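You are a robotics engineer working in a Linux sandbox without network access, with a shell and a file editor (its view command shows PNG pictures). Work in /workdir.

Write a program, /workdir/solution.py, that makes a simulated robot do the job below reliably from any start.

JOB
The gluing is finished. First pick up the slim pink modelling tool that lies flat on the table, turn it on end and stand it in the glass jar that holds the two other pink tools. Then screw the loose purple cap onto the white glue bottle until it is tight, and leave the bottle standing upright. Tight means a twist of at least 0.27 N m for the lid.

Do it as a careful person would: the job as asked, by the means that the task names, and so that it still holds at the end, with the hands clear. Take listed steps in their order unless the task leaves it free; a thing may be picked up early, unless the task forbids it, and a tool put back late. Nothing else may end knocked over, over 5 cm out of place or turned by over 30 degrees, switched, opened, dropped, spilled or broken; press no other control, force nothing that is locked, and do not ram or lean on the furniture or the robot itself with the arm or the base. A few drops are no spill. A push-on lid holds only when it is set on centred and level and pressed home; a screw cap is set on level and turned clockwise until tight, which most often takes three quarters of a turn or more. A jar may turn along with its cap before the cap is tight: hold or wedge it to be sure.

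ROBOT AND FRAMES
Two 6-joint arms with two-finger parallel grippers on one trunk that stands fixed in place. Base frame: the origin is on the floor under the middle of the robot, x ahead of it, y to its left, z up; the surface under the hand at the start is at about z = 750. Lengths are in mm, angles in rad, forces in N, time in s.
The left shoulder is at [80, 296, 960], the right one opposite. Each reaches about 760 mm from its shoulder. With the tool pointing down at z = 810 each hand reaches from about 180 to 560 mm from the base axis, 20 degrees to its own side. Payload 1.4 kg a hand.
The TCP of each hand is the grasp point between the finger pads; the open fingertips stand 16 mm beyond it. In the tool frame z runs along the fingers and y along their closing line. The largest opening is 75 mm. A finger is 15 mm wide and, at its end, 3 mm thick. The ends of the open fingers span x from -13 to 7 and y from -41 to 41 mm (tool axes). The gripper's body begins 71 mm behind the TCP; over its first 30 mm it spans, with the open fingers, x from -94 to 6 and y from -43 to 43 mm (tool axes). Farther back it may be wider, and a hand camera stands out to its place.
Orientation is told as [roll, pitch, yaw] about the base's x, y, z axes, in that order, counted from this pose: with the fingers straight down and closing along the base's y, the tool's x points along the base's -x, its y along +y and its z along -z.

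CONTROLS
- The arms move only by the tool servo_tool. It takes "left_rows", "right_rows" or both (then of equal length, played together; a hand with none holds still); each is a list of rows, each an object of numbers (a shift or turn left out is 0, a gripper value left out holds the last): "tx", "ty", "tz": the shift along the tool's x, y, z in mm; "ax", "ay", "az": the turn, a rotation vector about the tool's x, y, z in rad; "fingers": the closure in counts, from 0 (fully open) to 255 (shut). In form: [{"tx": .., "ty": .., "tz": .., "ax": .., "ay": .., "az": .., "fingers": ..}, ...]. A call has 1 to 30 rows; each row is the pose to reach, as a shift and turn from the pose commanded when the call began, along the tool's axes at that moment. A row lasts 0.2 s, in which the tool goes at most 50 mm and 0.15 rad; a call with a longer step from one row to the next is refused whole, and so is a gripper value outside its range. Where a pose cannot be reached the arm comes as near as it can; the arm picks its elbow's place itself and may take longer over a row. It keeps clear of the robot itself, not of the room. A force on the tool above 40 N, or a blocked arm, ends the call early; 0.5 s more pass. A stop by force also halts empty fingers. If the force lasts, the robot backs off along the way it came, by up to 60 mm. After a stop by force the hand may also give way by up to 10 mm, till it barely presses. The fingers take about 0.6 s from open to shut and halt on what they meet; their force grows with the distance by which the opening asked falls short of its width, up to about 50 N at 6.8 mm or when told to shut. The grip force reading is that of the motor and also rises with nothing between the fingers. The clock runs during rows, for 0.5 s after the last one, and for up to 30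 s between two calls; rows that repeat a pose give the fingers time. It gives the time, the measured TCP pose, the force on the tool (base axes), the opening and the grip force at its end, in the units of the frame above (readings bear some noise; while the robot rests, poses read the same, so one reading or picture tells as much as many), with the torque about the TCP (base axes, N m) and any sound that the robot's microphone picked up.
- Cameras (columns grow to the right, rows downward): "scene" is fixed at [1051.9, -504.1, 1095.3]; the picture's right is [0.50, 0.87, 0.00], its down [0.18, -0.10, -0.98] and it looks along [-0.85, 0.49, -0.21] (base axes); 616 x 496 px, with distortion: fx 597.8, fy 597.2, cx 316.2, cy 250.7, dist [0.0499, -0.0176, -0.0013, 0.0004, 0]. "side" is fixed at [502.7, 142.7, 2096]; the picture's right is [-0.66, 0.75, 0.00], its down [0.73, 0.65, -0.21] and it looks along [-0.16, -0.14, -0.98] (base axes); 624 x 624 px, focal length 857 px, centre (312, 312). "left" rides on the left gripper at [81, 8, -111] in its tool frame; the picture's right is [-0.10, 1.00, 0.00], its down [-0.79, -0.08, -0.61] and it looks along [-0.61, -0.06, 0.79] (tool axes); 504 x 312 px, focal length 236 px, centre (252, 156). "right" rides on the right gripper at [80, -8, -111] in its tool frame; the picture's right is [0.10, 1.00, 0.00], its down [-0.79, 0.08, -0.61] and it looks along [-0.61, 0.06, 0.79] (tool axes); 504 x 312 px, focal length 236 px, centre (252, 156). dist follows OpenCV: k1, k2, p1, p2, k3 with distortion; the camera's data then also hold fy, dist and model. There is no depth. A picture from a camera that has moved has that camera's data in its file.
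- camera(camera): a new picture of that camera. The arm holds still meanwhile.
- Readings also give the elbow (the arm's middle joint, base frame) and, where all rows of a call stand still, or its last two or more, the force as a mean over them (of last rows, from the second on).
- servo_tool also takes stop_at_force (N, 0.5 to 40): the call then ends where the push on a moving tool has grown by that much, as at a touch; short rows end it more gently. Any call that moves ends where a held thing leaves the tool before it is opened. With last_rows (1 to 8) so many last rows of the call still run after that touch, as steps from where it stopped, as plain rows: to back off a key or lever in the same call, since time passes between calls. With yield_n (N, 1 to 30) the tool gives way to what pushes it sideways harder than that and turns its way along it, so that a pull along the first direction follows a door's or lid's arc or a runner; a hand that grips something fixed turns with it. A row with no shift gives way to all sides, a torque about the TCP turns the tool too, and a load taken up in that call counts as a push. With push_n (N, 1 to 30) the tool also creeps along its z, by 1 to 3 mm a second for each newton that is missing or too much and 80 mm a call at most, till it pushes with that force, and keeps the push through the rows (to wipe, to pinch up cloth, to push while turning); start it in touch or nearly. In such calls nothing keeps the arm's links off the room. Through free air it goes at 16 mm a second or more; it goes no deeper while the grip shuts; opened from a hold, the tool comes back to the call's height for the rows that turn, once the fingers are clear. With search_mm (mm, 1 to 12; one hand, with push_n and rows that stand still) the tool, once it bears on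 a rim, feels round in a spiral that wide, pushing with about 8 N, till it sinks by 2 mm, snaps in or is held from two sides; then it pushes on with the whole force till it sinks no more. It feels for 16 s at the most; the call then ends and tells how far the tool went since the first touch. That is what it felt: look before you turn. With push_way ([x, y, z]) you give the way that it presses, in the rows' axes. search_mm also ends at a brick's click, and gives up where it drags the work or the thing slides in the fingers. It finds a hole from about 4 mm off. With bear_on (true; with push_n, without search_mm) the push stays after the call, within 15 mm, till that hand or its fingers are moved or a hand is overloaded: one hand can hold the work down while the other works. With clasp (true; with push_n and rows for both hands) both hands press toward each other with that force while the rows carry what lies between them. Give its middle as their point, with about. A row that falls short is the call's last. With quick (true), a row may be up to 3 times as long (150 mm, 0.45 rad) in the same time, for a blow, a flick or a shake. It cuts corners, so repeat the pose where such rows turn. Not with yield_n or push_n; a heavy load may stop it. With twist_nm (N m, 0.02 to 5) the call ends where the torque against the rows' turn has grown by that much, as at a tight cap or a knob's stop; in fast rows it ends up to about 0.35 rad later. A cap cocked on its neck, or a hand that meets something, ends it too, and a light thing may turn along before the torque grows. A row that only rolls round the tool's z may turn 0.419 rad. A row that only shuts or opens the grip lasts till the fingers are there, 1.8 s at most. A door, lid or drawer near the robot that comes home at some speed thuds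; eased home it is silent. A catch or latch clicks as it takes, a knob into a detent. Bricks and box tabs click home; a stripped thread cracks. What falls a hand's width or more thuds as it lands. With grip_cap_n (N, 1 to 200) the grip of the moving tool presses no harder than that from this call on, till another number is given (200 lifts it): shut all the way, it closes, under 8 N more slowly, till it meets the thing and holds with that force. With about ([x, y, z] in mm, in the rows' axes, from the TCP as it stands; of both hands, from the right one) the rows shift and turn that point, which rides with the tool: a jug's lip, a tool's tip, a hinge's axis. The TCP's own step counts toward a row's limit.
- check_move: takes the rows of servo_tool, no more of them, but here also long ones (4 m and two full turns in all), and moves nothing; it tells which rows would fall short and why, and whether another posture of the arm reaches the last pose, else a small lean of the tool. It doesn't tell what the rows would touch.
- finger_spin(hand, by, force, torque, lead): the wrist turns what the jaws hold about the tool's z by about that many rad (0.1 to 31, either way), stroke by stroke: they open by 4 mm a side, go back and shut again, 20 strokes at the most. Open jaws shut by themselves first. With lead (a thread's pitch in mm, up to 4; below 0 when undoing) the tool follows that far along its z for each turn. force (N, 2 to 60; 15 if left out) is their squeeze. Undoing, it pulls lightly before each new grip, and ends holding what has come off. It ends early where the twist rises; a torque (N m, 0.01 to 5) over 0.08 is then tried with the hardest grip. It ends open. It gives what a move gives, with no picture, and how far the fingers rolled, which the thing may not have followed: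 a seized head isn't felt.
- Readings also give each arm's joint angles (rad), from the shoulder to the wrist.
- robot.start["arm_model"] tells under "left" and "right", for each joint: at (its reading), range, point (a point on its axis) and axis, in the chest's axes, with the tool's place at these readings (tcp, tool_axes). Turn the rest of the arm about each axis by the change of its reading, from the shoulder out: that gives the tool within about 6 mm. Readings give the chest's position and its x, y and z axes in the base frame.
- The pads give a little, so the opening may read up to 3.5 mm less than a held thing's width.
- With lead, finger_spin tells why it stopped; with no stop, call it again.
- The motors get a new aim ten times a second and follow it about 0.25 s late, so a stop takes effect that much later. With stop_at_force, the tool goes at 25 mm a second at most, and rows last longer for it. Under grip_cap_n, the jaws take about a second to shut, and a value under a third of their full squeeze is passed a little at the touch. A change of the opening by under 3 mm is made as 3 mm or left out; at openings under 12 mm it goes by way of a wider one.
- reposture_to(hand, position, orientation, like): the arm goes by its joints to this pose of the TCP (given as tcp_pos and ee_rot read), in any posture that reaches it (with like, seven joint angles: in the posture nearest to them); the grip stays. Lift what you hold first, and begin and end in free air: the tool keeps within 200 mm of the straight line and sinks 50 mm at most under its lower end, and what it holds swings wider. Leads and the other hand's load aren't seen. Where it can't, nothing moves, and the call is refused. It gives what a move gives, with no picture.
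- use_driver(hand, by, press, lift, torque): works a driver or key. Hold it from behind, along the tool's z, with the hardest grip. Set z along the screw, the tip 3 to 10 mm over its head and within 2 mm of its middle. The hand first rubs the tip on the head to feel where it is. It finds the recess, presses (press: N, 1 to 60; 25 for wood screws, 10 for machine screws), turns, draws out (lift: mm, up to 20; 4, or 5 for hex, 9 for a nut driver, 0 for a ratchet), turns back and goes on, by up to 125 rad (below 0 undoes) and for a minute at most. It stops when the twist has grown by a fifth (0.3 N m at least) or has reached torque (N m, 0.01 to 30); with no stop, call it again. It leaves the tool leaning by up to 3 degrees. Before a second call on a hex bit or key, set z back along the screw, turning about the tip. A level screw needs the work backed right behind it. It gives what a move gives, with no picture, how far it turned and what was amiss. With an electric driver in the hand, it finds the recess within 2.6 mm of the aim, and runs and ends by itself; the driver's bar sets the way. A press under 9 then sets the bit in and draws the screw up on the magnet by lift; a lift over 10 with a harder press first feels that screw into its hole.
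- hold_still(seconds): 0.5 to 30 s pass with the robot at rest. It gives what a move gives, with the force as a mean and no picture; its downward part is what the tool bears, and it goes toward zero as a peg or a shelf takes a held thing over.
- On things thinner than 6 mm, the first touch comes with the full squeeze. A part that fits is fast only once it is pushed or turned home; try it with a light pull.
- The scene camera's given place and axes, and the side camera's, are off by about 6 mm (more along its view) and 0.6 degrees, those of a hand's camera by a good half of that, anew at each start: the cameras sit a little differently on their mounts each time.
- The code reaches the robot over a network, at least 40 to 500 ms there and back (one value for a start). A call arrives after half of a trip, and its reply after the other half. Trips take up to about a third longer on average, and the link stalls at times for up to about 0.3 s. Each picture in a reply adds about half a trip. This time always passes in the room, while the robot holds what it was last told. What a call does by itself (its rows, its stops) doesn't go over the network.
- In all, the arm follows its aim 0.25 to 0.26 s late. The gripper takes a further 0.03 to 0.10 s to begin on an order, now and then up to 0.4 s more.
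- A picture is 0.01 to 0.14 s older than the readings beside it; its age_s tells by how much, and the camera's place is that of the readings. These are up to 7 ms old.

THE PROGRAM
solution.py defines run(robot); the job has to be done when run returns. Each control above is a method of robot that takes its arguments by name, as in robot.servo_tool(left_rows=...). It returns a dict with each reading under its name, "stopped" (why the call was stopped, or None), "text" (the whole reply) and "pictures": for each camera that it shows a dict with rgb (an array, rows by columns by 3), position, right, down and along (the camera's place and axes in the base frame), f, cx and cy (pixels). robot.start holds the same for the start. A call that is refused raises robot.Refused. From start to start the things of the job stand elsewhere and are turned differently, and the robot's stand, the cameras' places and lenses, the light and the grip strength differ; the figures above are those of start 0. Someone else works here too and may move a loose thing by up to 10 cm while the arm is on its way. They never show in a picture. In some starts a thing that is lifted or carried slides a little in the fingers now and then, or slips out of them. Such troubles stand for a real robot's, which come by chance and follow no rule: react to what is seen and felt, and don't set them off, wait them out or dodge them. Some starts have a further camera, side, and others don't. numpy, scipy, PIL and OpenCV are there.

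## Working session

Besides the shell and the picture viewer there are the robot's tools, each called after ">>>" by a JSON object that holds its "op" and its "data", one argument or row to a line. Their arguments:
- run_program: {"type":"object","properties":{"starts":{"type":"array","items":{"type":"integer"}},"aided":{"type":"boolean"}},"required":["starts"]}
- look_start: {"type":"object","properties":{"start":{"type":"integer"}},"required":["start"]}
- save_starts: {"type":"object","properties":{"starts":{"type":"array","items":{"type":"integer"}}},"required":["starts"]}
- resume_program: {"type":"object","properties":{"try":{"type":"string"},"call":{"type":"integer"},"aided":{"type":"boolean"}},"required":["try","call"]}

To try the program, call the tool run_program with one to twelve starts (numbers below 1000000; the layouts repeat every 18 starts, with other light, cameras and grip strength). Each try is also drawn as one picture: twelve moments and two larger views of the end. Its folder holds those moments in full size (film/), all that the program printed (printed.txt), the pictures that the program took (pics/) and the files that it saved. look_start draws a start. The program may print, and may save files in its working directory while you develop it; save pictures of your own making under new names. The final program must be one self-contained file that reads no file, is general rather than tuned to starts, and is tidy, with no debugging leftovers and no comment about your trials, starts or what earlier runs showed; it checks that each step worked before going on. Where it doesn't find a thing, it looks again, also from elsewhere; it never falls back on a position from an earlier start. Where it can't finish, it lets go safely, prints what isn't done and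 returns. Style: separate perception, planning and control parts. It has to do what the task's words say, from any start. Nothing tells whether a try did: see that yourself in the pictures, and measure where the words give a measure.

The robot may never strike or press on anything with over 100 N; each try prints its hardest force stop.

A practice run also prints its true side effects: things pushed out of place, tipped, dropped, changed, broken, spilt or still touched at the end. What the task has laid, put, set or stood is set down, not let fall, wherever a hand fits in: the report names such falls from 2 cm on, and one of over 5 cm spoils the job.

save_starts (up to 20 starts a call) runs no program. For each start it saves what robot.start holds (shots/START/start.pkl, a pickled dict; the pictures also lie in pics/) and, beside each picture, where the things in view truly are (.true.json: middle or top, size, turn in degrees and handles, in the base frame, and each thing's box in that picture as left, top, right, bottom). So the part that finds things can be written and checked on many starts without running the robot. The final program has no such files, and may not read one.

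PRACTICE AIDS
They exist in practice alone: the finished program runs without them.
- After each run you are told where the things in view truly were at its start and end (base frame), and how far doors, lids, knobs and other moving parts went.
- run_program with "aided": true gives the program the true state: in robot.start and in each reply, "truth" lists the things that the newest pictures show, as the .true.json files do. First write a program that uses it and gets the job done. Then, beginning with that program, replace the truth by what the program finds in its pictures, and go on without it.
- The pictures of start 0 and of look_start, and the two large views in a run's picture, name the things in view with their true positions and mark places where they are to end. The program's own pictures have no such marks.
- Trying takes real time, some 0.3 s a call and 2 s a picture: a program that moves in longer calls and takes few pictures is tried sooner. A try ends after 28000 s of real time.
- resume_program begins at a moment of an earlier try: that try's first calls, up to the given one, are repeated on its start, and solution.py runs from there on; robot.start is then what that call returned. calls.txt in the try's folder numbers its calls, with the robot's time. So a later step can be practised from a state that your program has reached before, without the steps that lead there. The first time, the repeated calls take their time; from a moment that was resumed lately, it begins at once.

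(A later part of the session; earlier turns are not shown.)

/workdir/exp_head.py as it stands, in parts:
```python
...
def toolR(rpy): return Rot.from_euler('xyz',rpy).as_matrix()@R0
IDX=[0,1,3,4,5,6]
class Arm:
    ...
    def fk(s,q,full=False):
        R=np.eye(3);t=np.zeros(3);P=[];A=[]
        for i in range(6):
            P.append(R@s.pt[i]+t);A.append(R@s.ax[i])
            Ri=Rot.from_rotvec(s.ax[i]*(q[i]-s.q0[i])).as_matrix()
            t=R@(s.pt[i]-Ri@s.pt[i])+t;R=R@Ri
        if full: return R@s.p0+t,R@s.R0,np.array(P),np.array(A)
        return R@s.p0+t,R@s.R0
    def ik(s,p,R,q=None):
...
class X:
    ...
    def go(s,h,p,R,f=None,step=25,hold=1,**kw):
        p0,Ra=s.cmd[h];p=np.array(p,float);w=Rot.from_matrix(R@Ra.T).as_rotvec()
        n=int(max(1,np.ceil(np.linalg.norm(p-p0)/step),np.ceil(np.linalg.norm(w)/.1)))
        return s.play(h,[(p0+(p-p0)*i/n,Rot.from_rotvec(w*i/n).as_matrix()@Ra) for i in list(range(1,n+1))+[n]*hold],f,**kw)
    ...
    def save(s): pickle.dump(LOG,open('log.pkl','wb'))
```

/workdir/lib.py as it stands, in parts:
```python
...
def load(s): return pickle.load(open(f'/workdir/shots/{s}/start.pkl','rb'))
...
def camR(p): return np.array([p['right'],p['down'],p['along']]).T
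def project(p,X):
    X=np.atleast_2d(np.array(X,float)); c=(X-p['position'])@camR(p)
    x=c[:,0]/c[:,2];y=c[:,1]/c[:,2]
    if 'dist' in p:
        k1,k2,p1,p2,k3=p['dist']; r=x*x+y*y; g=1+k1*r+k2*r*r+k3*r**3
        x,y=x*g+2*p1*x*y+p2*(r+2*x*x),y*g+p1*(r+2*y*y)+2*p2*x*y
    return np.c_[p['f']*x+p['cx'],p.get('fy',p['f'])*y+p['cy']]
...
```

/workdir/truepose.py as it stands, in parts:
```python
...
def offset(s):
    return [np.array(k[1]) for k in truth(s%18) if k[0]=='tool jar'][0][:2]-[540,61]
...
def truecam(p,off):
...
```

>>> {"op": "run_program", "data": {
  "starts": [0,3,6,10],
  "aided": true
}}

```text
start 0: the program ran to its end; ended at 210 s after 87 calls; force stops 0; side effects: none; picture: runs/004_start0/film.png
truly, at the start (base frame, mm): spoon modelling tool middle [501.0, -53.0, 754.0], turned 78.0 degrees; tool jar top [540.0, 61.0, 756.0], turned 111.0 degrees; glue bottle middle [460.0, 236.0, 826.0], turned 96.0 degrees; paint brush middle [341.0, 194.0, 837.0], turned 90.0 degrees; paint brush middle [334.0, 150.0, 838.0], turned 91.0 degrees; paint brush middle [376.0, 165.0, 837.0], turned 90.0 degrees; brush cup middle [350.0, 170.0, 795.0], turned 90.0 degrees; banding wheel plate middle [385.0, 335.0, 800.0], turned to -0.0 degrees (shut 0.0, open 360.0); banding wheel middle [385.0, 335.0, 770.0], turned 90.0 degrees; clear plastic bag middle [402.0, -232.0, 770.0]; white clay ball middle [397.0, -256.0, 772.0]; lid middle [420.0, 110.0, 759.0], turned 90.0 degrees; lid middle [545.0, -210.0, 969.0], turned 130.0 degrees; blue paint pot lid middle [522.0, 312.0, 779.0], turned 90.0 degrees; yellow paint pot lid middle [535.0, 200.0, 779.0], turned 90.0 degrees; blue paint pot middle [522.0, 312.0, 765.0],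 turned 90.0 degrees
truly, at the end (base frame, mm): spoon modelling tool middle [501.0, -53.0, 754.0], turned 78.0 degrees; tool jar top [540.0, 61.0, 756.0], turned 111.0 degrees; glue bottle middle [460.0, 236.0, 826.0], turned 96.0 degrees; banding wheel plate middle [385.0, 335.0, 800.0], turned to -0.0 degrees (shut 0.0, open 360.0); paint brush middle [341.0, 194.0, 837.0], turned 90.0 degrees; resin lamp middle [405.0, 560.0, 795.0], turned 90.0 degrees; banding wheel middle [385.0, 335.0, 770.0], turned 90.0 degrees; clear plastic bag middle [402.0, -232.0, 770.0]; paint brush middle [334.0, 150.0, 838.0], turned 91.0 degrees; paint brush middle [376.0, 165.0, 837.0], turned 90.0 degrees; white clay ball middle [397.0, -256.0, 772.0]; lid middle [545.0, -210.0, 969.0], turned 130.0 degrees; brush cup middle [350.0, 170.0, 795.0], turned 90.0 degrees; resin lamp drawer middle [442.0, 560.0, 774.0], slid to 0.0 (shut 0.0, open 100.0); blue paint pot lid middle [522.0, 312.0, 779.0], turned 90.0 degrees; pink booklet cover middle [330.0, -139.0, 753.0], turned to -0.0 degrees (shut 0.0, open 178.0)
truly, parts that move: banding wheel plate turns from 0 (shut) to 360 (open) degrees: -0 at the start, -0 to -0 on the way, -0 at the end; ink pad lid turns from 0 (shut) to 175 (open) degrees: -0 at the start, -0 to -0 on the way, -0 at the end; pink booklet cover turns from 0 (shut) to 178 (open) degrees: -0 at the start, -0 to -0 on the way, -0 at the end; resin lamp drawer slides from 0 (shut) to 100 (open) mm: 0 at the start, 0 to 0 on the way, 0 at the end
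skip
skip

start 3: the program ran to its end; ended at 208 s after 84 calls; force stops 0; side effects: none; picture: runs/004_start3/film.png
truly, at the start (base frame, mm): spoon modelling tool middle [501.0, -103.0, 754.0], turned 78.0 degrees; tool jar top [540.0, 11.0, 756.0], turned 111.0 degrees; glue bottle middle [448.0, 157.0, 826.0], turned 158.0 degrees; paint brush middle [341.0, 144.0, 837.0], turned 90.0 degrees; paint brush middle [334.0, 101.0, 838.0], turned 91.0 degrees; paint brush middle [375.0, 116.0, 837.0], turned 90.0 degrees; brush cup middle [350.0, 120.0, 795.0], turned 90.0 degrees; banding wheel plate middle [385.0, 285.0, 800.0], turned to -0.0 degrees (shut 0.0, open 360.0); clear plastic bag middle [402.0, -282.0, 770.0]; banding wheel middle [385.0, 285.0, 770.0], turned 90.0 degrees; white clay ball middle [397.0, -306.0, 772.0]; lid middle [420.0, 60.0, 759.0], turned 90.0 degrees; lid middle [545.0, -260.0, 969.0], turned 130.0 degrees; toothpick middle [295.0, -35.0, 751.0], turned 88.0 degrees; yellow paint pot lid middle [535.0, 150.0, 779.0], turned 90.0 degrees; blue paint pot lid middle [522.0, 262.0, 779.0], turned 90.0 degrees
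truly, at the end (base frame, mm): spoon modelling tool middle [501.0, -103.0, 754.0], turned 78.0 degrees; tool jar top [540.0, 11.0, 756.0], turned 111.0 degrees; glue bottle middle [448.0, 157.0, 826.0], turned 158.0 degrees; banding wheel plate middle [385.0, 285.0, 800.0], turned to -0.0 degrees (shut 0.0, open 360.0); clear plastic bag middle [402.0, -282.0, 770.0]; white clay ball middle [397.0, -306.0, 772.0]; lid middle [545.0, -260.0, 969.0], turned 130.0 degrees; paint brush middle [341.0, 144.0, 837.0], turned 90.0 degrees; banding wheel middle [385.0, 285.0, 770.0], turned 90.0 degrees; pink booklet cover middle [330.0, -189.0, 753.0], turned to -0.0 degrees (shut 0.0, open 178.0); pink booklet middle [330.0, -188.0, 751.0], turned -74.0 degrees; paint brush middle [375.0, 116.0, 837.0], turned 90.0 degrees; paint brush middle [334.0, 101.0, 838.0], turned 91.0 degrees; water bottle middle [545.0, -260.0, 862.0], turned 130.0 degrees; brush cup middle [350.0, 120.0, 795.0], turned 90.0 degrees; blue paint pot lid middle [522.0, 262.0, 779.0], turned 90.0 degrees
truly, parts that move: banding wheel plate turns from 0 (shut) to 360 (open) degrees: -0 at the start, -0 to -0 on the way, -0 at the end; resin lamp button slides from 0 (shut) to 2 (open) mm: -0 at the start, -0 to -0 on the way, -0 at the end; pink booklet cover turns from 0 (shut) to 178 (open) degrees: -0 at the start, -0 to -0 on the way, -0 at the end; ink pad lid turns from 0 (shut) to 175 (open) degrees: -0 at the start, -0 to -0 on the way, -0 at the end; resin lamp drawer slides from 0 (shut) to 100 (open) mm: 0 at the start, 0 to 0 on the way, 0 at the end
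skip
skip
skip

start 6: the program ran to its end; ended at 237 s after 87 calls; force stops 0; side effects: none; picture: runs/004_start6/film.png
truly, at the start (base frame, mm): spoon modelling tool middle [501.0, -53.0, 754.0], turned 78.0 degrees; tool jar top [540.0, 61.0, 756.0], turned 111.0 degrees; glue bottle middle [444.0, 202.0, 826.0], turned 167.0 degrees; paint brush middle [334.0, 150.0, 838.0], turned 91.0 degrees; paint brush middle [341.0, 194.0, 837.0], turned 90.0 degrees; paint brush middle [376.0, 165.0, 837.0], turned 90.0 degrees; brush cup middle [350.0, 170.0, 795.0], turned 90.0 degrees; banding wheel plate middle [385.0, 335.0, 800.0], turned to -0.0 degrees (shut 0.0, open 360.0); lid middle [420.0, 110.0, 759.0], turned 90.0 degrees; clear plastic bag middle [402.0, -232.0, 770.0]; toothpick middle [295.0, 15.0, 751.0], turned 88.0 degrees; white clay ball middle [397.0, -256.0, 772.0]; magenta clay pendant middle [331.0, -5.0, 755.0], turned 108.0 degrees; banding wheel middle [385.0, 335.0, 770.0], turned 90.0 degrees; lid middle [545.0, -210.0, 969.0], turned 130.0 degrees; ball modelling tool middle [537.0, 66.0, 825.0], turned 116.0 degrees
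truly, at the end (base frame, mm): spoon modelling tool middle [501.0, -53.0, 754.0], turned 78.0 degrees; tool jar top [540.0, 61.0, 756.0], turned 111.0 degrees; glue bottle middle [444.0, 202.0, 826.0], turned 167.0 degrees; banding wheel plate middle [385.0, 335.0, 800.0], turned to -0.0 degrees (shut 0.0, open 360.0); paint brush middle [341.0, 194.0, 837.0], turned 90.0 degrees; resin lamp middle [405.0, 560.0, 795.0], turned 90.0 degrees; banding wheel middle [385.0, 335.0, 770.0], turned 90.0 degrees; paint brush middle [334.0, 150.0, 838.0], turned 91.0 degrees; clear plastic bag middle [402.0, -232.0, 770.0]; paint brush middle [376.0, 165.0, 837.0], turned 90.0 degrees; white clay ball middle [397.0, -256.0, 772.0]; resin lamp button middle [440.0, 610.0, 843.0], slid to -0.0 (shut 0.0, open 2.0); lid middle [545.0, -210.0, 969.0], turned 130.0 degrees; brush cup middle [350.0, 170.0, 795.0], turned 90.0 degrees; resin lamp drawer middle [442.0, 560.0, 774.0], slid to 0.0 (shut 0.0, open 100.0); resin pot lid middle [528.0, 441.0, 779.0], turned 90.0 degrees
truly, parts that move: banding wheel plate turns from 0 (shut) to 360 (open) degrees: -0 at the start, -0 to -0 on the way, -0 at the end; ink pad lid turns from 0 (shut) to 175 (open) degrees: -0 at the start, -0 to -0 on the way, -0 at the end; resin lamp button slides from 0 (shut) to 2 (open) mm: -0 at the start, -0 to -0 on the way, -0 at the end; pink booklet cover turns from 0 (shut) to 178 (open) degrees: -0 at the start, -0 to -0 on the way, -0 at the end; resin lamp drawer slides from 0 (shut) to 100 (open) mm: 0 at the start, 0 to 0 on the way, 0 at the end
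skip
skip

start 10: the program ran to its end; ended at 258 s after 90 calls; force stops 0; side effects: none; picture: runs/004_start10/film.png
truly, at the start (base frame, mm): spoon modelling tool middle [551.0, -53.0, 754.0], turned 78.0 degrees; tool jar top [590.0, 61.0, 756.0], turned 111.0 degrees; glue bottle middle [509.0, 195.0, 826.0], turned -123.0 degrees; paint brush middle [384.0, 150.0, 838.0], turned 91.0 degrees; paint brush middle [391.0, 194.0, 837.0], turned 90.0 degrees; paint brush middle [426.0, 165.0, 837.0], turned 90.0 degrees; brush cup middle [400.0, 170.0, 795.0], turned 90.0 degrees; banding wheel plate middle [435.0, 335.0, 800.0], turned to -0.0 degrees (shut 0.0, open 360.0); toothpick middle [345.0, 15.0, 751.0], turned 88.0 degrees; lid middle [470.0, 110.0, 759.0], turned 90.0 degrees; clear plastic bag middle [452.0, -232.0, 770.0]; magenta clay pendant middle [381.0, -5.0, 755.0], turned 108.0 degrees; white clay ball middle [447.0, -256.0, 772.0]; banding wheel middle [435.0, 335.0, 770.0], turned 90.0 degrees; pendant cord end middle [358.0, -31.0, 751.0]; pendant cord middle [370.0, -48.0, 751.0]
truly, at the end (base frame, mm): spoon modelling tool middle [551.0, -53.0, 754.0], turned 78.0 degrees; tool jar top [590.0, 61.0, 756.0], turned 111.0 degrees; glue bottle middle [509.0, 195.0, 826.0], turned -123.0 degrees; banding wheel plate middle [435.0, 335.0, 800.0], turned to -0.0 degrees (shut 0.0, open 360.0); paint brush middle [391.0, 194.0, 837.0], turned 90.0 degrees; paint brush middle [384.0, 150.0, 838.0], turned 91.0 degrees; banding wheel middle [435.0, 335.0, 770.0], turned 90.0 degrees; resin lamp middle [455.0, 560.0, 795.0], turned 90.0 degrees; paint brush middle [426.0, 165.0, 837.0], turned 90.0 degrees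; clear plastic bag middle [452.0, -232.0, 770.0]; white clay ball middle [447.0, -256.0, 772.0]; brush cup middle [400.0, 170.0, 795.0], turned 90.0 degrees; resin lamp button middle [490.0, 610.0, 843.0], slid to -0.0 (shut 0.0, open 2.0); lid middle [595.0, -210.0, 969.0], turned 130.0 degrees; resin lamp drawer middle [492.0, 560.0, 774.0], slid to 0.0 (shut 0.0, open 100.0); pink booklet cover middle [380.0, -139.0, 753.0], turned to -0.0 degrees (shut 0.0, open 178.0)
truly, parts that move: banding wheel plate turns from 0 (shut) to 360 (open) degrees: -0 at the start, -0 to -0 on the way, -0 at the end; ink pad lid turns from 0 (shut) to 175 (open) degrees: -0 at the start, -0 to -0 on the way, -0 at the end; pink booklet cover turns from 0 (shut) to 178 (open) degrees: -0 at the start, -0 to -0 on the way, -0 at the end; resin lamp drawer slides from 0 (shut) to 100 (open) mm: 0 at the start, 0 to 0 on the way, 0 at the end; resin lamp button slides from 0 (shut) to 2 (open) mm: -0 at the start, -0 to -0 on the way, -0 at the end
```

```bash
cd /workdir; cat > a5.py <<'E'
from truepose import *
D={}
for s in (0,3,6,10):
    L=pickle.load(open(f'runs/004_start{s}/log.pkl','rb'))
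    A={h:Arm(L[0][2],h) for h in('left','right')}
    for k,a,r in L:
        if k=='go': last=r;cmd=a[1]
        if k=='pic':
            p=r['pictures'][a];t=truecam(p,offset(s))
            q=np.array(last[a+'_joint angles'])[IDX]
            qc=A[a].ik(*cmd,q)[0]
            D.setdefault((s,a),[]).append(dict(q=q,qc=qc,pic=p,t=t,tcp=np.array(last[a+'_tcp_pos']),R=toolR(last[a+'_ee_rot']),A=A[a]))
pickle.dump(D,open('cal.pkl','wb'))
for k in list(D)[:2]:
    print(k)
    for d in D[k]:
        if d['t'] is None: continue
        q,x,n,sd=d['t'];p=d['pic'];tcp=d['tcp'];dd=x[:3]+Rot.from_rotvec(x[3:]).apply(tcp-p['position'])-(tcp-p['position'])
        print(d['q'].round(2),n,'rot',np.degrees(x[3:]).round(1),'tcp',dd.round(1),'sd',sd[:3].max().round(1),'track',(1000*(d['q']-d['qc'])).round())
E
python3 a5.py
```

```text
(0, 'right')
[ 0.66 -0.75  2.3   0.89  1.71 -1.94] 94 rot [ 0.   4.2 -2.6] tcp [  7.7 -16.9 -25. ] sd 1.4 track [ -5.   7. -12.  11.  -3.   9.]
[ 0.64  0.16  1.36  1.21  1.57 -1.77] 125 rot [-2.   4.2 -2.8] tcp [  5.  -15.7 -14. ] sd 1.5 track [ -1.  -9.   9. -10.   3.  -5.]
[-0.09 -0.1   1.56  1.3   1.11 -1.67] 102 rot [ 2.2  5.9 -2.5] tcp [  0.4  -3.5 -16.8] sd 1.6 track [ 1.  8. -8. -3. 10. -9.]
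[ 0.55  0.05  1.59  1.    1.36 -1.61] 105 rot [-1.6  5.2 -2.8] tcp [  5.4 -15.8 -14.8] sd 1.4 track [  2. -10.   2.   7.   2.   0.]
[ 0.43 -0.26  1.69  1.24  1.25 -1.55] 95 rot [-2.   5.4 -2.6] tcp [  2.3  -6.9 -11. ] sd 1.6 track [ 6. 13. -9. -3.  7. -3.]
[ 0.48  0.55  0.98  1.31  1.54 -1.51] 142 rot [-1.4  4.7 -2.9] tcp [  3.  -14.4 -12. ] sd 0.9 track [ -2. -16.  12.  -6.  -7.  -0.]
[ 0.36  0.46  1.13  1.35  1.39 -1.47] 124 rot [-1.3  5.2 -2.6] tcp [  0.9 -10.5 -10.6] sd 0.9 track [  7.  21. -19.   6.   8.  -2.]
[ 0.04 -0.06  1.4   1.39  1.18 -1.37] 104 rot [ 1.7  6.  -2.5] tcp [  1.2  -8.1 -15.4] sd 1.7 track [ 5.  8. -8.  2.  8. -6.]
[ 0.1  -0.46  1.76  1.1   1.14 -1.28] 87 rot [ 1.7  6.1 -2.6] tcp [  3.6  -7.6 -19.9] sd 1.8 track [ -2.   9. -17.  20.   9.  -4.]
[-0.08 -0.18  1.65  1.3   1.1  -1.27] 88 rot [ 2.7  6.2 -2.5] tcp [  1.   -6.2 -16. ] sd 1.8 track [  7.  -5.   6. -10.   7.   2.]
[ 0.53 -0.17  1.74  1.18  1.62 -1.2 ] 124 rot [-1.   4.5 -2.9] tcp [  3.2 -15.7 -13.1] sd 1.1 track [ 0. 11. -9.  7. -3.  1.]
[ 0.45  0.01  1.6   1.15  1.21 -0.94] 82 rot [-2.1  5.5 -2.6] tcp [ 1.7 -9.4 -8.9] sd 1.0 track [  0. -11.  10.   2.   4.  -5.]
[ 0.32 -0.04  1.53  1.19  1.38 -0.83] 97 rot [ 0.1  5.5 -2.6] tcp [  0.6 -11.4 -14.3] sd 1.5 track [ 3.  1. 13. -6. -3. -3.]
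[ 0.89  0.07  1.6   1.1   1.9  -0.73] 129 rot [-2.5  3.  -2.8] tcp [  9.1 -19.5  -9.2] sd 0.9 track [ -6.  -3. -14.  11.  -6.  -0.]
[ 0.72  0.19  1.57  0.98  1.93 -0.68] 118 rot [-1.5  3.6 -2.4] tcp [  5.9 -16.1 -10.6] sd 1.0 track [  0. -13.  12.   7.  -9.  -8.]
[ 0.93  0.02  1.85  0.63  2.17 -0.59] 78 rot [-1.7  3.  -2.2] tcp [ 12.3 -18.5 -13.6] sd 1.3 track [-8.  9. -3.  9. -6. -7.]
[0.73 0.07 1.67 0.98 1.91 1.59] 93 rot [-2.2  3.2 -2.2] tcp [  5.5 -14.2 -14.6] sd 0.7 track [ 6. -9. 10. -5.  8. -1.]
[0.39 0.42 1.23 1.16 1.43 1.74] 131 rot [-1.2  5.2 -2.6] tcp [  4.4  -9.4 -12.3] sd 0.8 track [ 3. -6. -3.  1.  9. -7.]
(0, 'left')
[ 0.22  0.2   1.55  1.11  0.99 -1.92] 115 rot [0.6 1.3 1.7] tcp [-2.7  6.6  0.1] sd 1.1 track [-5. -7.  9.  3.  5.  8.]
[ 0.3  -0.07  1.75  0.87  1.4  -1.78] 120 rot [-0.2  1.5  1.4] tcp [-1.5  6.6 -2.6] sd 1.0 track [ -2.  10. -11.  11.  -6.  -3.]
[ 0.41 -0.84  2.45  0.7   1.47 -1.78] 73 rot [-0.3  1.1  1.2] tcp [-1.8  6.2 -3.9] sd 1.3 track [-0.  9. -8.  3. -2.  4.]
[ 0.68  0.15  1.44  1.23  1.82 -1.67] 112 rot [0.3 0.6 1.4] tcp [-1.   7.1 -0.9] sd 0.8 track [ -2. -13.  16.  -9.  -5.  -7.]
[ 0.4  -0.4   2.22  0.66  1.01 -1.62] 75 rot [0.5 1.2 1.3] tcp [-4.   5.8 -3.8] sd 2.1 track [-1.  9. -7.  7.  6. -6.]
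[ 0.32 -0.48  2.03  0.97  1.48 -1.57] 79 rot [-0.1  1.1  1. ] tcp [-3.2  3.9 -0.8] sd 1.2 track [ 6.  7.  5. -6. -2.  2.]
[ 0.29  0.3   1.4   1.03  1.14 -1.47] 122 rot [0.6 1.7 1.4] tcp [-2.4  4.7 -0.4] sd 1.0 track [ 4. -6.  1. -1.  9. -3.]
[ 0.72 -0.09  1.47  1.41  1.72 -0.8 ] 114 rot [1.2 0.7 1.4] tcp [-2.8  4.1  1.6] sd 1.3 track [ -5.  12. -14.   0.  -3.  -7.]
[ 0.49 -0.16  1.88  0.77  1.06 -0.64] 12 rot [-4.3  4.6 -4.4] tcp [ 34.5  24.  -33.2] sd 3.9 track [  1.   9. -11.  11.   3. -11.]
[ 0.29  0.71  0.86  1.34  0.74 -0.48] 47 rot [1.  1.9 0.8] tcp [-2.4  6.4 -1.1] sd 1.8 track [  3. -12.   9.  -3.   9.  -5.]
[ 0.4   0.07  1.41  1.28  1.37 -0.31] 139 rot [0.9 1.4 1.5] tcp [-4.   5.1  1.2] sd 0.8 track [-6.  8. -7.  5. -7. -6.]
[ 0.28 -0.36  2.1   0.55  1.44 -0.22] 36 rot [-0.1  1.7  1. ] tcp [-4.7  1.7 -2.8] sd 1.7 track [ 4.  3. -6. 10.  1. -7.]
[ 0.53 -0.01  1.72  0.66  1.64 -0.11] 52 rot [0.1 1.4 1.4] tcp [-4.8  6.4 -5.6] sd 1.9 track [-4. -3.  3. -4. -8. -4.]
[ 0.06  0.48  1.01  1.3   0.83 -0.08] 40 rot [0.2 2.6 0.9] tcp [-2.6  4.1  2.3] sd 3.0 track [ 5. -5. -2. -1. 11. -6.]
[0.85 0.47 1.04 1.21 1.78 0.1 ] 89 rot [1.  1.1 1.5] tcp [-1.7  8.  -3.2] sd 0.8 track [-4.  9.  2.  0. -7. -7.]
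[ 0.34 -0.03  1.77  0.8   1.36  0.85] 81 rot [-0.   3.   0.8] tcp [1.9 4.7 2.1] sd 1.6 track [ 4.  8. -3.  5.  9. -3.]
[0.08 0.53 1.05 1.43 0.94 0.96] 98 rot [-0.   2.8  0.6] tcp [3.4 4.2 3.7] sd 1.5 track [  3. -11.   8.  -4.   7.  -6.]
[0.09 0.2  1.35 1.44 1.27 1.15] 55 rot [-0.2  2.7  1.2] tcp [4.1 3.2 4.3] sd 1.7 track [-3.  8. -8.  4. -5. -4.]
[0.04 0.31 1.45 1.37 0.84 1.65] 161 rot [-0.1  2.3  0.7] tcp [3.4 3.2 1.5] sd 0.9 track [ -1.  -5. -13.  12.  11. -11.]
[0.78 0.38 1.16 1.22 1.57 1.67] 108 rot [0.9 1.9 1.2] tcp [3.3 6.9 0.5] sd 1.0 track [-3. -9.  3.  5. -6.  1.]
```

```bash
cd /workdir; cat > a6.py <<'E'
from truepose import *
import sys
D=pickle.load(open('cal.pkl','rb'))
def grav(A,q):
    p,R,P,Ax=A.fk(q,True)
    ms=[((P[1]+P[2])/2,1.24,1),((P[2]+P[3])/2,.85,2),(P[4],.82,3),(p+R@[-40,0,-110],.6,5)]
    return np.array([sum(np.cross((c-P[i])/1000,[0,0,-9.81*m])@Ax[i] for c,m,j in ms if j>=i) for i in range(6)])
def model(d,x):
    A=d['A'];q=d['q'];g=d['g']
    dq=x[:6]+np.r_[0,x[12:17]]*g+x[17:23]*np.clip((d['qc']-q)/.005,-1,1)+x[23:29]*(q-A.q0)
    p0,Ra=A.fk(q);p1,Rb=A.fk(q+dq)
    pic=d['pic'];c=Ra.T@(pic['position']-p0)+x[6:9];Rc=Rot.from_rotvec(x[9:12]).as_matrix()@Ra.T@camR(pic)
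    return p1+Rb@c+x[29:32],Rot.from_rotvec(x[32:35]).as_matrix()@Rb@Rc
for name,sg in [('offs',np.r_[[.05]*6,[4]*3,[.006]*3,[1e-6]*5,[1e-6]*6,[1e-6]*6,[1e-3]*3,[1e-6]*3]),
                ('offs+sag',np.r_[[.05]*6,[4]*3,[.006]*3,[.003,.003,.02,.02,.02],[1e-6]*6,[1e-6]*6,[1e-3]*3,[1e-6]*3]),
                ('offs+base',np.r_[[.05]*6,[4]*3,[.006]*3,[1e-6]*5,[1e-6]*6,[1e-6]*6,[10]*3,[1e-6]*3]),
                ('all',np.r_[[.05]*6,[4]*3,[.006]*3,[.003,.003,.02,.02,.02],[.005]*6,[.01]*6,[10]*3,[1e-6]*3])]:
  print(name)
  for k,ds in D.items():
    ds=[d for d in ds if d['t'] is not None and d['t'][2]>45]
    for d in ds:
        d['g']=grav(d['A'],d['q']);q=d['t'][0];al=np.array(q['along']);al=al*.6+np.array([0,0,-.6])
        c=np.array([480,0,750.]);c[:2]+=offset(k[0]);d['P']=c+np.array([[100,100,0],[-100,100,0],[100,-100,0],[-100,-100,0],[0,0,0]]);d['U']=project(q,d['P'])
    def res(z):
        x=z*sg;o=[]
        for d in ds:
            c,R=model(d,x);q=d['t'][0];p=dict(q);p['position']=c;p['right'],p['down'],p['along']=R.T
            o.append((project(p,d['P'])-d['U']).ravel()/.6)
        return np.r_[np.concatenate(o),z]
    r=least_squares(res,np.zeros(35),loss='soft_l1');x=r.x*sg
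    print(k,len(ds),'med px',(np.median(np.abs(r.fun[:-35]))*.6).round(2),'dq',np.degrees(x[:6]).round(1),'cam',x[6:9].round(1),np.degrees(x[9:12]).round(1),*(['sag',(1000*x[12:17]).round(1)] if sg[12]>1e-5 else []),*(['base',x[29:32].round(1)] if sg[29]>1 else []),*(['bl',(1000*x[17:23]).round(0),'gain',(1000*x[23:29]).round(0)] if sg[17]>1e-5 else []))
E
python3 a6.py
```

```text
offs
(0, 'right') 18 med px 0.98 dq [-2.   0.8 -1.5  4.5 -0.4  1.5] cam [  4.6 -12.   10.7] [-1.5 -0.3  0.1]
(0, 'left') 17 med px 0.57 dq [-0.6  0.2  0.   1.  -0.2  0.9] cam [ 1.4 -0.5 -4.1] [-0.3  0.3 -0. ]
(3, 'right') 16 med px 0.71 dq [-0.8  0.8 -0.7  2.9  1.  -1.7] cam [-1.5 -7.7  3.8] [-1.4  0.   0. ]
(3, 'left') 14 med px 0.4 dq [ 0.1  0.9 -1.3  1.3  0.7  3.7] cam [ 5.2 -0.9 -9.1] [-0.2 -0.3 -0. ]
(6, 'right') 18 med px 0.49 dq [-0.6  0.4 -0.   1.4 -0.1 -1.7] cam [  4.5 -10.1  -0.7] [-0.6  0.   0. ]
(6, 'left') 17 med px 0.55 dq [-0.5  0.8 -0.7  1.6  0.   3.6] cam [ 1.2  0.8 -0.8] [ 0.4 -0.3 -0. ]
(10, 'right') 17 med px 0.53 dq [-0.4 -0.5  0.7  0.5  0.1  1.9] cam [-1.9 -1.2  5.6] [-0.3 -0.5  0.1]
(10, 'left') 18 med px 0.57 dq [-1.6  0.4 -0.7  2.2 -2.6  1.3] cam [-1.9 -0.7  4.6] [ 0.1  0.2 -0. ]
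offs+sag
(0, 'right') 18 med px 0.8 dq [-1.5  4.2 -6.   5.3  0.2  1.6] cam [ 4.6 -5.8  1.4] [-0.7 -0.4  0.1] sag [ -2.6   9.1 -11.8 -82.7   9.5]
(0, 'left') 17 med px 0.41 dq [-0.4  0.3 -0.4  1.   0.1  1. ] cam [ 1.2 -0.7 -3.7] [-0.3  0.2  0. ] sag [ 0.8 -0.9 11.2 -9.9  9.5]
(3, 'right') 16 med px 0.45 dq [-0.6  2.6 -2.   3.1  1.2 -1.6] cam [-1.7 -2.4 -0.6] [-0.6  0.1  0. ] sag [ -1.4   1.    0.5 -44.9   4.2]
(3, 'left') 14 med px 0.35 dq [ 0.2 -0.9  0.8  0.2  0.8  3.8] cam [ 4.5  0.5 -5.6] [-0.  -0.2 -0. ] sag [ 1.7 -2.9 11.2  9.9 -3. ]
(6, 'right') 18 med px 0.43 dq [-0.5  1.5 -2.2  2.1 -0.  -1.6] cam [ 4.8 -7.8 -1.4] [-0.3 -0.   0. ] sag [-0.9  4.1 -2.7 -7.9  7.1]
(6, 'left') 17 med px 0.53 dq [-0.4  0.6 -0.4  1.3  0.2  3.7] cam [ 1.2  0.9 -0.5] [ 0.5 -0.3 -0. ] sag [ 0.8 -1.7  9.3 -9.8  7. ]
(10, 'right') 17 med px 0.43 dq [-0.2  0.4  0.4  0.2  0.3  1.9] cam [-2.3 -1.1  1.1] [-0.4 -0.5  0.1] sag [ -0.1   0.1  -1.  -40.4   1.9]
(10, 'left') 18 med px 0.42 dq [-1.5  1.  -0.1  0.9 -2.4  1.3] cam [-3.  -2.5 -1.5] [0.  0.2 0. ] sag [  0.9  -1.7   9.8 -54.9  -6.3]
offs+base
(0, 'right') 18 med px 0.32 dq [-0.6  0.4  0.4  4.5 -0.1  2.3] cam [ 1.9 -1.1  1.3] [ 0.  -0.1  0. ] base [20.   1.   1.9]
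(0, 'left') 17 med px 0.35 dq [-0.1  0.7  0.4  0.7 -0.3  1.2] cam [ 1.5 -1.6 -4.1] [-0.4  0.2  0. ] base [5.7 4.6 4.9]
(3, 'right') 16 med px 0.23 dq [ 0.   0.9 -0.4  3.6  1.3 -1. ] cam [-0.7  1.2 -4.7] [-0.1 -0.1 -0. ] base [13.4  1.4 -2.4]
(3, 'left') 14 med px 0.33 dq [ 0.6  0.7 -1.   1.1  0.5  4.1] cam [ 3.7 -1.4 -7.7] [-0.3 -0.1 -0. ] base [3.9 6.3 0.9]
(6, 'right') 18 med px 0.27 dq [-0.2  0.3  0.5  1.6 -0.  -1.5] cam [ 3.8 -5.7 -4.2] [0.  0.1 0. ] base [ 7.   0.8 -0.3]
(6, 'left') 17 med px 0.39 dq [ 0.2  0.9 -0.1  1.2 -0.3  4. ] cam [ 0.2  0.4 -0.8] [ 0.4 -0.2 -0. ] base [6.1 6.6 3. ]
(10, 'right') 17 med px 0.37 dq [0.3 0.2 1.1 0.1 0.2 2.3] cam [-2.  -1.2  2.9] [-0.4 -0.5  0. ] base [ 6.7 -3.9  6.3]
(10, 'left') 18 med px 0.29 dq [-0.8  0.5 -0.2  2.1 -2.6  1.8] cam [-2.4 -1.8  1.3] [-0.1  0.1  0. ] base [8.8 4.4 2.5]
all
(0, 'right') 18 med px 0.27 dq [-0.6 -0.5  0.9  3.9 -0.1  2.4] cam [ 2.2 -0.5 -1.3] [ 0.1 -0.2  0. ] sag [  0.6   1.5   1.7 -22.    3.6] base [21.3  1.4 -1.5] bl [-2.  0.  0.  0. -1. -1.] gain [ 1.  0. -1.  7. -1. -3.]
(0, 'left') 17 med px 0.24 dq [-0.  -0.3 -1.   2.3 -0.2  1.3] cam [-0.7 -1.6 -4.6] [-0.4  0.4  0. ] sag [ 1.1 -0.3 -0.2 43.8  2.1] base [ 6.3  2.9 -6.1] bl [-2. -0. -0.  0.  1. -0.] gain [ -4.   1.  -0. -10.   9.   0.]
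(3, 'right') 16 med px 0.2 dq [ 0.4  0.4 -1.1  3.7  1.3 -0.8] cam [-0.4  1.3 -3.2] [-0.1 -0.1 -0. ] sag [0.9 2.1 1.4 9.6 0.6] base [13.8  0.2 -2.9] bl [-1. -0.  0.  0.  0. -1.] gain [-5. -5. -0. -0. -4. -2.]
(3, 'left') 14 med px 0.22 dq [ 0.5 -1.2 -0.9  1.7  0.4  4.1] cam [ 0.5 -1.  -5. ] [-0.2  0.2 -0. ] sag [ 2.1 -1.6  6.3  1.9 -2. ] base [ 3.4  5.  -6.6] bl [-3. -0.  0.  0.  1. -1.] gain [ 2.  1.  3. -4. -7.  3.]
(6, 'right') 18 med px 0.15 dq [-0.1 -0.3 -0.2  2.  -0.1 -1.3] cam [ 4.4 -5.4 -1.2] [ 0.1 -0.1  0. ] sag [ 0.4  1.6  3.5 10.3  2.1] base [ 8.6 -0.2 -2. ] bl [-3. -1. -0. -1. -1. -1.] gain [-1. -1. -2.  0. -6. -2.]
(6, 'left') 17 med px 0.27 dq [ 0.1  0.2 -2.5  4.1 -0.2  4. ] cam [-1.8  0.8  1.4] [ 0.5  0.  -0.1] sag [ 0.3 -1.7 -8.3  2.   3.9] base [  6.7   5.2 -11.4] bl [-2. -0. -1. -0.  1.  1.] gain [ -4.   4.  -1. -23. -10.   0.]
(10, 'right') 17 med px 0.21 dq [ 0.3  0.2  0.7 -0.2  0.3  2.3] cam [-0.9 -0.1  1.3] [-0.2 -0.6  0. ] sag [0.2 0.7 5.8 1.5 0.6] base [ 5.2 -3.9  3.5] bl [-4. -1. -0. -1. -2.  1.] gain [ 1. -2. -2.  4.  7. -2.]
(10, 'left') 18 med px 0.23 dq [-0.9 -0.3  0.7  1.4 -2.6  1.7] cam [-2.9 -1.   0.8] [ 0.1  0.1 -0. ] sag [ -0.3  -0.7   8.9 -11.9  -3.2] base [10.8  2.8 -1.3] bl [-1. -0. -1. -1. -0.  1.] gain [-2.  8. -3. -5. -5.  0.]
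```

```bash
cd /workdir
cat > e3.py <<'E'
def run(robot):
    x=X(robot);c=robot.start['pictures']['scene']['position']
    x.go('left',[330,260,1000],toolR([0,0,0]))
    p=np.array([420,330,960.])
    x.go('left',p,toolR([0,0,0]))
    az=np.arctan2(c[1]-p[1],c[0]-p[0])
    for yaw in (az,az-np.pi/2,az+np.pi/2):
        x.go('left',p,toolR([0,0,yaw]),0);x.pic('scene');x.pic('left');x.pic('side')
        if yaw==az:
            x.go('left',p,toolR([0,0,yaw]),190,hold=4);x.pic('scene');x.pic('left')
    x.save()
E
cat exp_head.py e3.py > solution.py
```

```text
(no output)
```

>>> {"op": "run_program", "data": {
  "starts": [3]
}}

```text
start 3: the program ran to its end; ended at 15 s after 17 calls; force stops 0; side effects: none; picture: runs/005_start3/film.png
truly, at the start (base frame, mm): spoon modelling tool middle [501.0, -103.0, 754.0], turned 78.0 degrees; tool jar top [540.0, 11.0, 756.0], turned 111.0 degrees; glue bottle middle [448.0, 157.0, 826.0], turned 158.0 degrees; paint brush middle [341.0, 144.0, 837.0], turned 90.0 degrees; paint brush middle [334.0, 101.0, 838.0], turned 91.0 degrees; paint brush middle [375.0, 116.0, 837.0], turned 90.0 degrees; brush cup middle [350.0, 120.0, 795.0], turned 90.0 degrees; banding wheel plate middle [385.0, 285.0, 800.0], turned to -0.0 degrees (shut 0.0, open 360.0); clear plastic bag middle [402.0, -282.0, 770.0]; banding wheel middle [385.0, 285.0, 770.0], turned 90.0 degrees; white clay ball middle [397.0, -306.0, 772.0]; lid middle [420.0, 60.0, 759.0], turned 90.0 degrees; lid middle [545.0, -260.0, 969.0], turned 130.0 degrees; toothpick middle [295.0, -35.0, 751.0], turned 88.0 degrees; yellow paint pot lid middle [535.0, 150.0, 779.0], turned 90.0 degrees; blue paint pot lid middle [522.0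, 262.0, 779.0], turned 90.0 degrees
truly, at the end (base frame, mm): spoon modelling tool middle [501.0, -103.0, 754.0], turned 78.0 degrees; tool jar top [540.0, 11.0, 756.0], turned 111.0 degrees; glue bottle middle [448.0, 157.0, 826.0], turned 158.0 degrees; banding wheel plate middle [385.0, 285.0, 800.0], turned to -0.0 degrees (shut 0.0, open 360.0); banding wheel middle [385.0, 285.0, 770.0], turned 90.0 degrees; blue paint pot lid middle [522.0, 262.0, 779.0], turned 90.0 degrees; green paint pot lid middle [551.0, 331.0, 779.0], turned 90.0 degrees; blue paint pot middle [522.0, 262.0, 765.0], turned 90.0 degrees; paint brush middle [341.0, 144.0, 837.0], turned 90.0 degrees; resin lamp middle [405.0, 510.0, 795.0], turned 90.0 degrees; paint brush middle [375.0, 116.0, 837.0], turned 90.0 degrees; red paint pot lid middle [562.0, 208.0, 779.0], turned 90.0 degrees; red paint pot middle [562.0, 208.0, 765.0], turned 90.0 degrees; paint brush middle [334.0, 101.0, 838.0], turned 91.0 degrees; yellow paint pot lid middle [535.0, 150.0, 779.0], turned 90.0 degrees; brush cup middle [350.0, 120.0, 795.0], turned 90.0 degrees
truly, parts that move: banding wheel plate turns from 0 (shut) to 360 (open) degrees: -0 at the start, -0 to -0 on the way, -0 at the end; resin lamp button slides from 0 (shut) to 2 (open) mm: -0 at the start, -0 to -0 on the way, -0 at the end; resin lamp drawer slides from 0 (shut) to 100 (open) mm: 0 at the start, 0 to 0 on the way, 0 at the end
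STOP None ['left hand out of reach, approached as far as the arm can: row 8 (row 8: joint 6 at its end (1 is at the shoulder); short by 1.0 mm and 0.052 rad)']
```

```bash
cd /workdir; cat > a7.py <<'E'
from truepose import *
L=pickle.load(open('runs/005_start3/log.pkl','rb'))
A=Arm(L[0][2],'left');dq=np.radians([0.6,0.7,-1.,1.1,0.5,4.1]);base=np.array([3.9,6.3,.9])
out=[];n=0
for k,a,r in L:
    if k=='go': last=r
    if k=='pic' and a=='scene':
        p=r['pictures'][a];q=np.array(last['left_joint angles'])[IDX];t,R=A.fk(q+dq);t=t+base
        if n in(0,1): U,V=np.meshgrid(np.arange(-110,110,.4),np.arange(-290,40,.4));P=np.stack([U*0-60,U,V],-1)
        else: U,V=np.meshgrid(np.arange(-150,130,.4),np.arange(-290,40,.4));P=np.stack([U,U*0+(10 if n==2 else -10),V],-1)
        uv=project(p,t+P.reshape(-1,3)@R.T).reshape(*U.shape,2).astype(np.float32)
        im=cv2.remap(p['rgb'],uv[...,0]-.5,uv[...,1]-.5,cv2.INTER_CUBIC);im=(255*(im/255.)**.6).astype(np.uint8)
        for u in range(-140,130,20):
            c=int((u-U[0,0])/.4)
            if 0<=c<im.shape[1]: im[::3,c]=(255,255,0) if u else (255,0,0);cv2.putText(im,str(u),(c-12,im.shape[0]-5),0,.4,(255,255,255))
        for v in range(-280,40,20):
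            c=int((v-V[0,0])/.4);im[c,::3]=(255,255,0) if v else (255,0,0);cv2.putText(im,str(v),(0,c),0,.4,(255,255,255))
        out.append(im);n+=1
cv2.imwrite('v/a.png',np.hstack(out[:3])[...,::-1])
E
python3 a7.py
```

```text
(no output)
```

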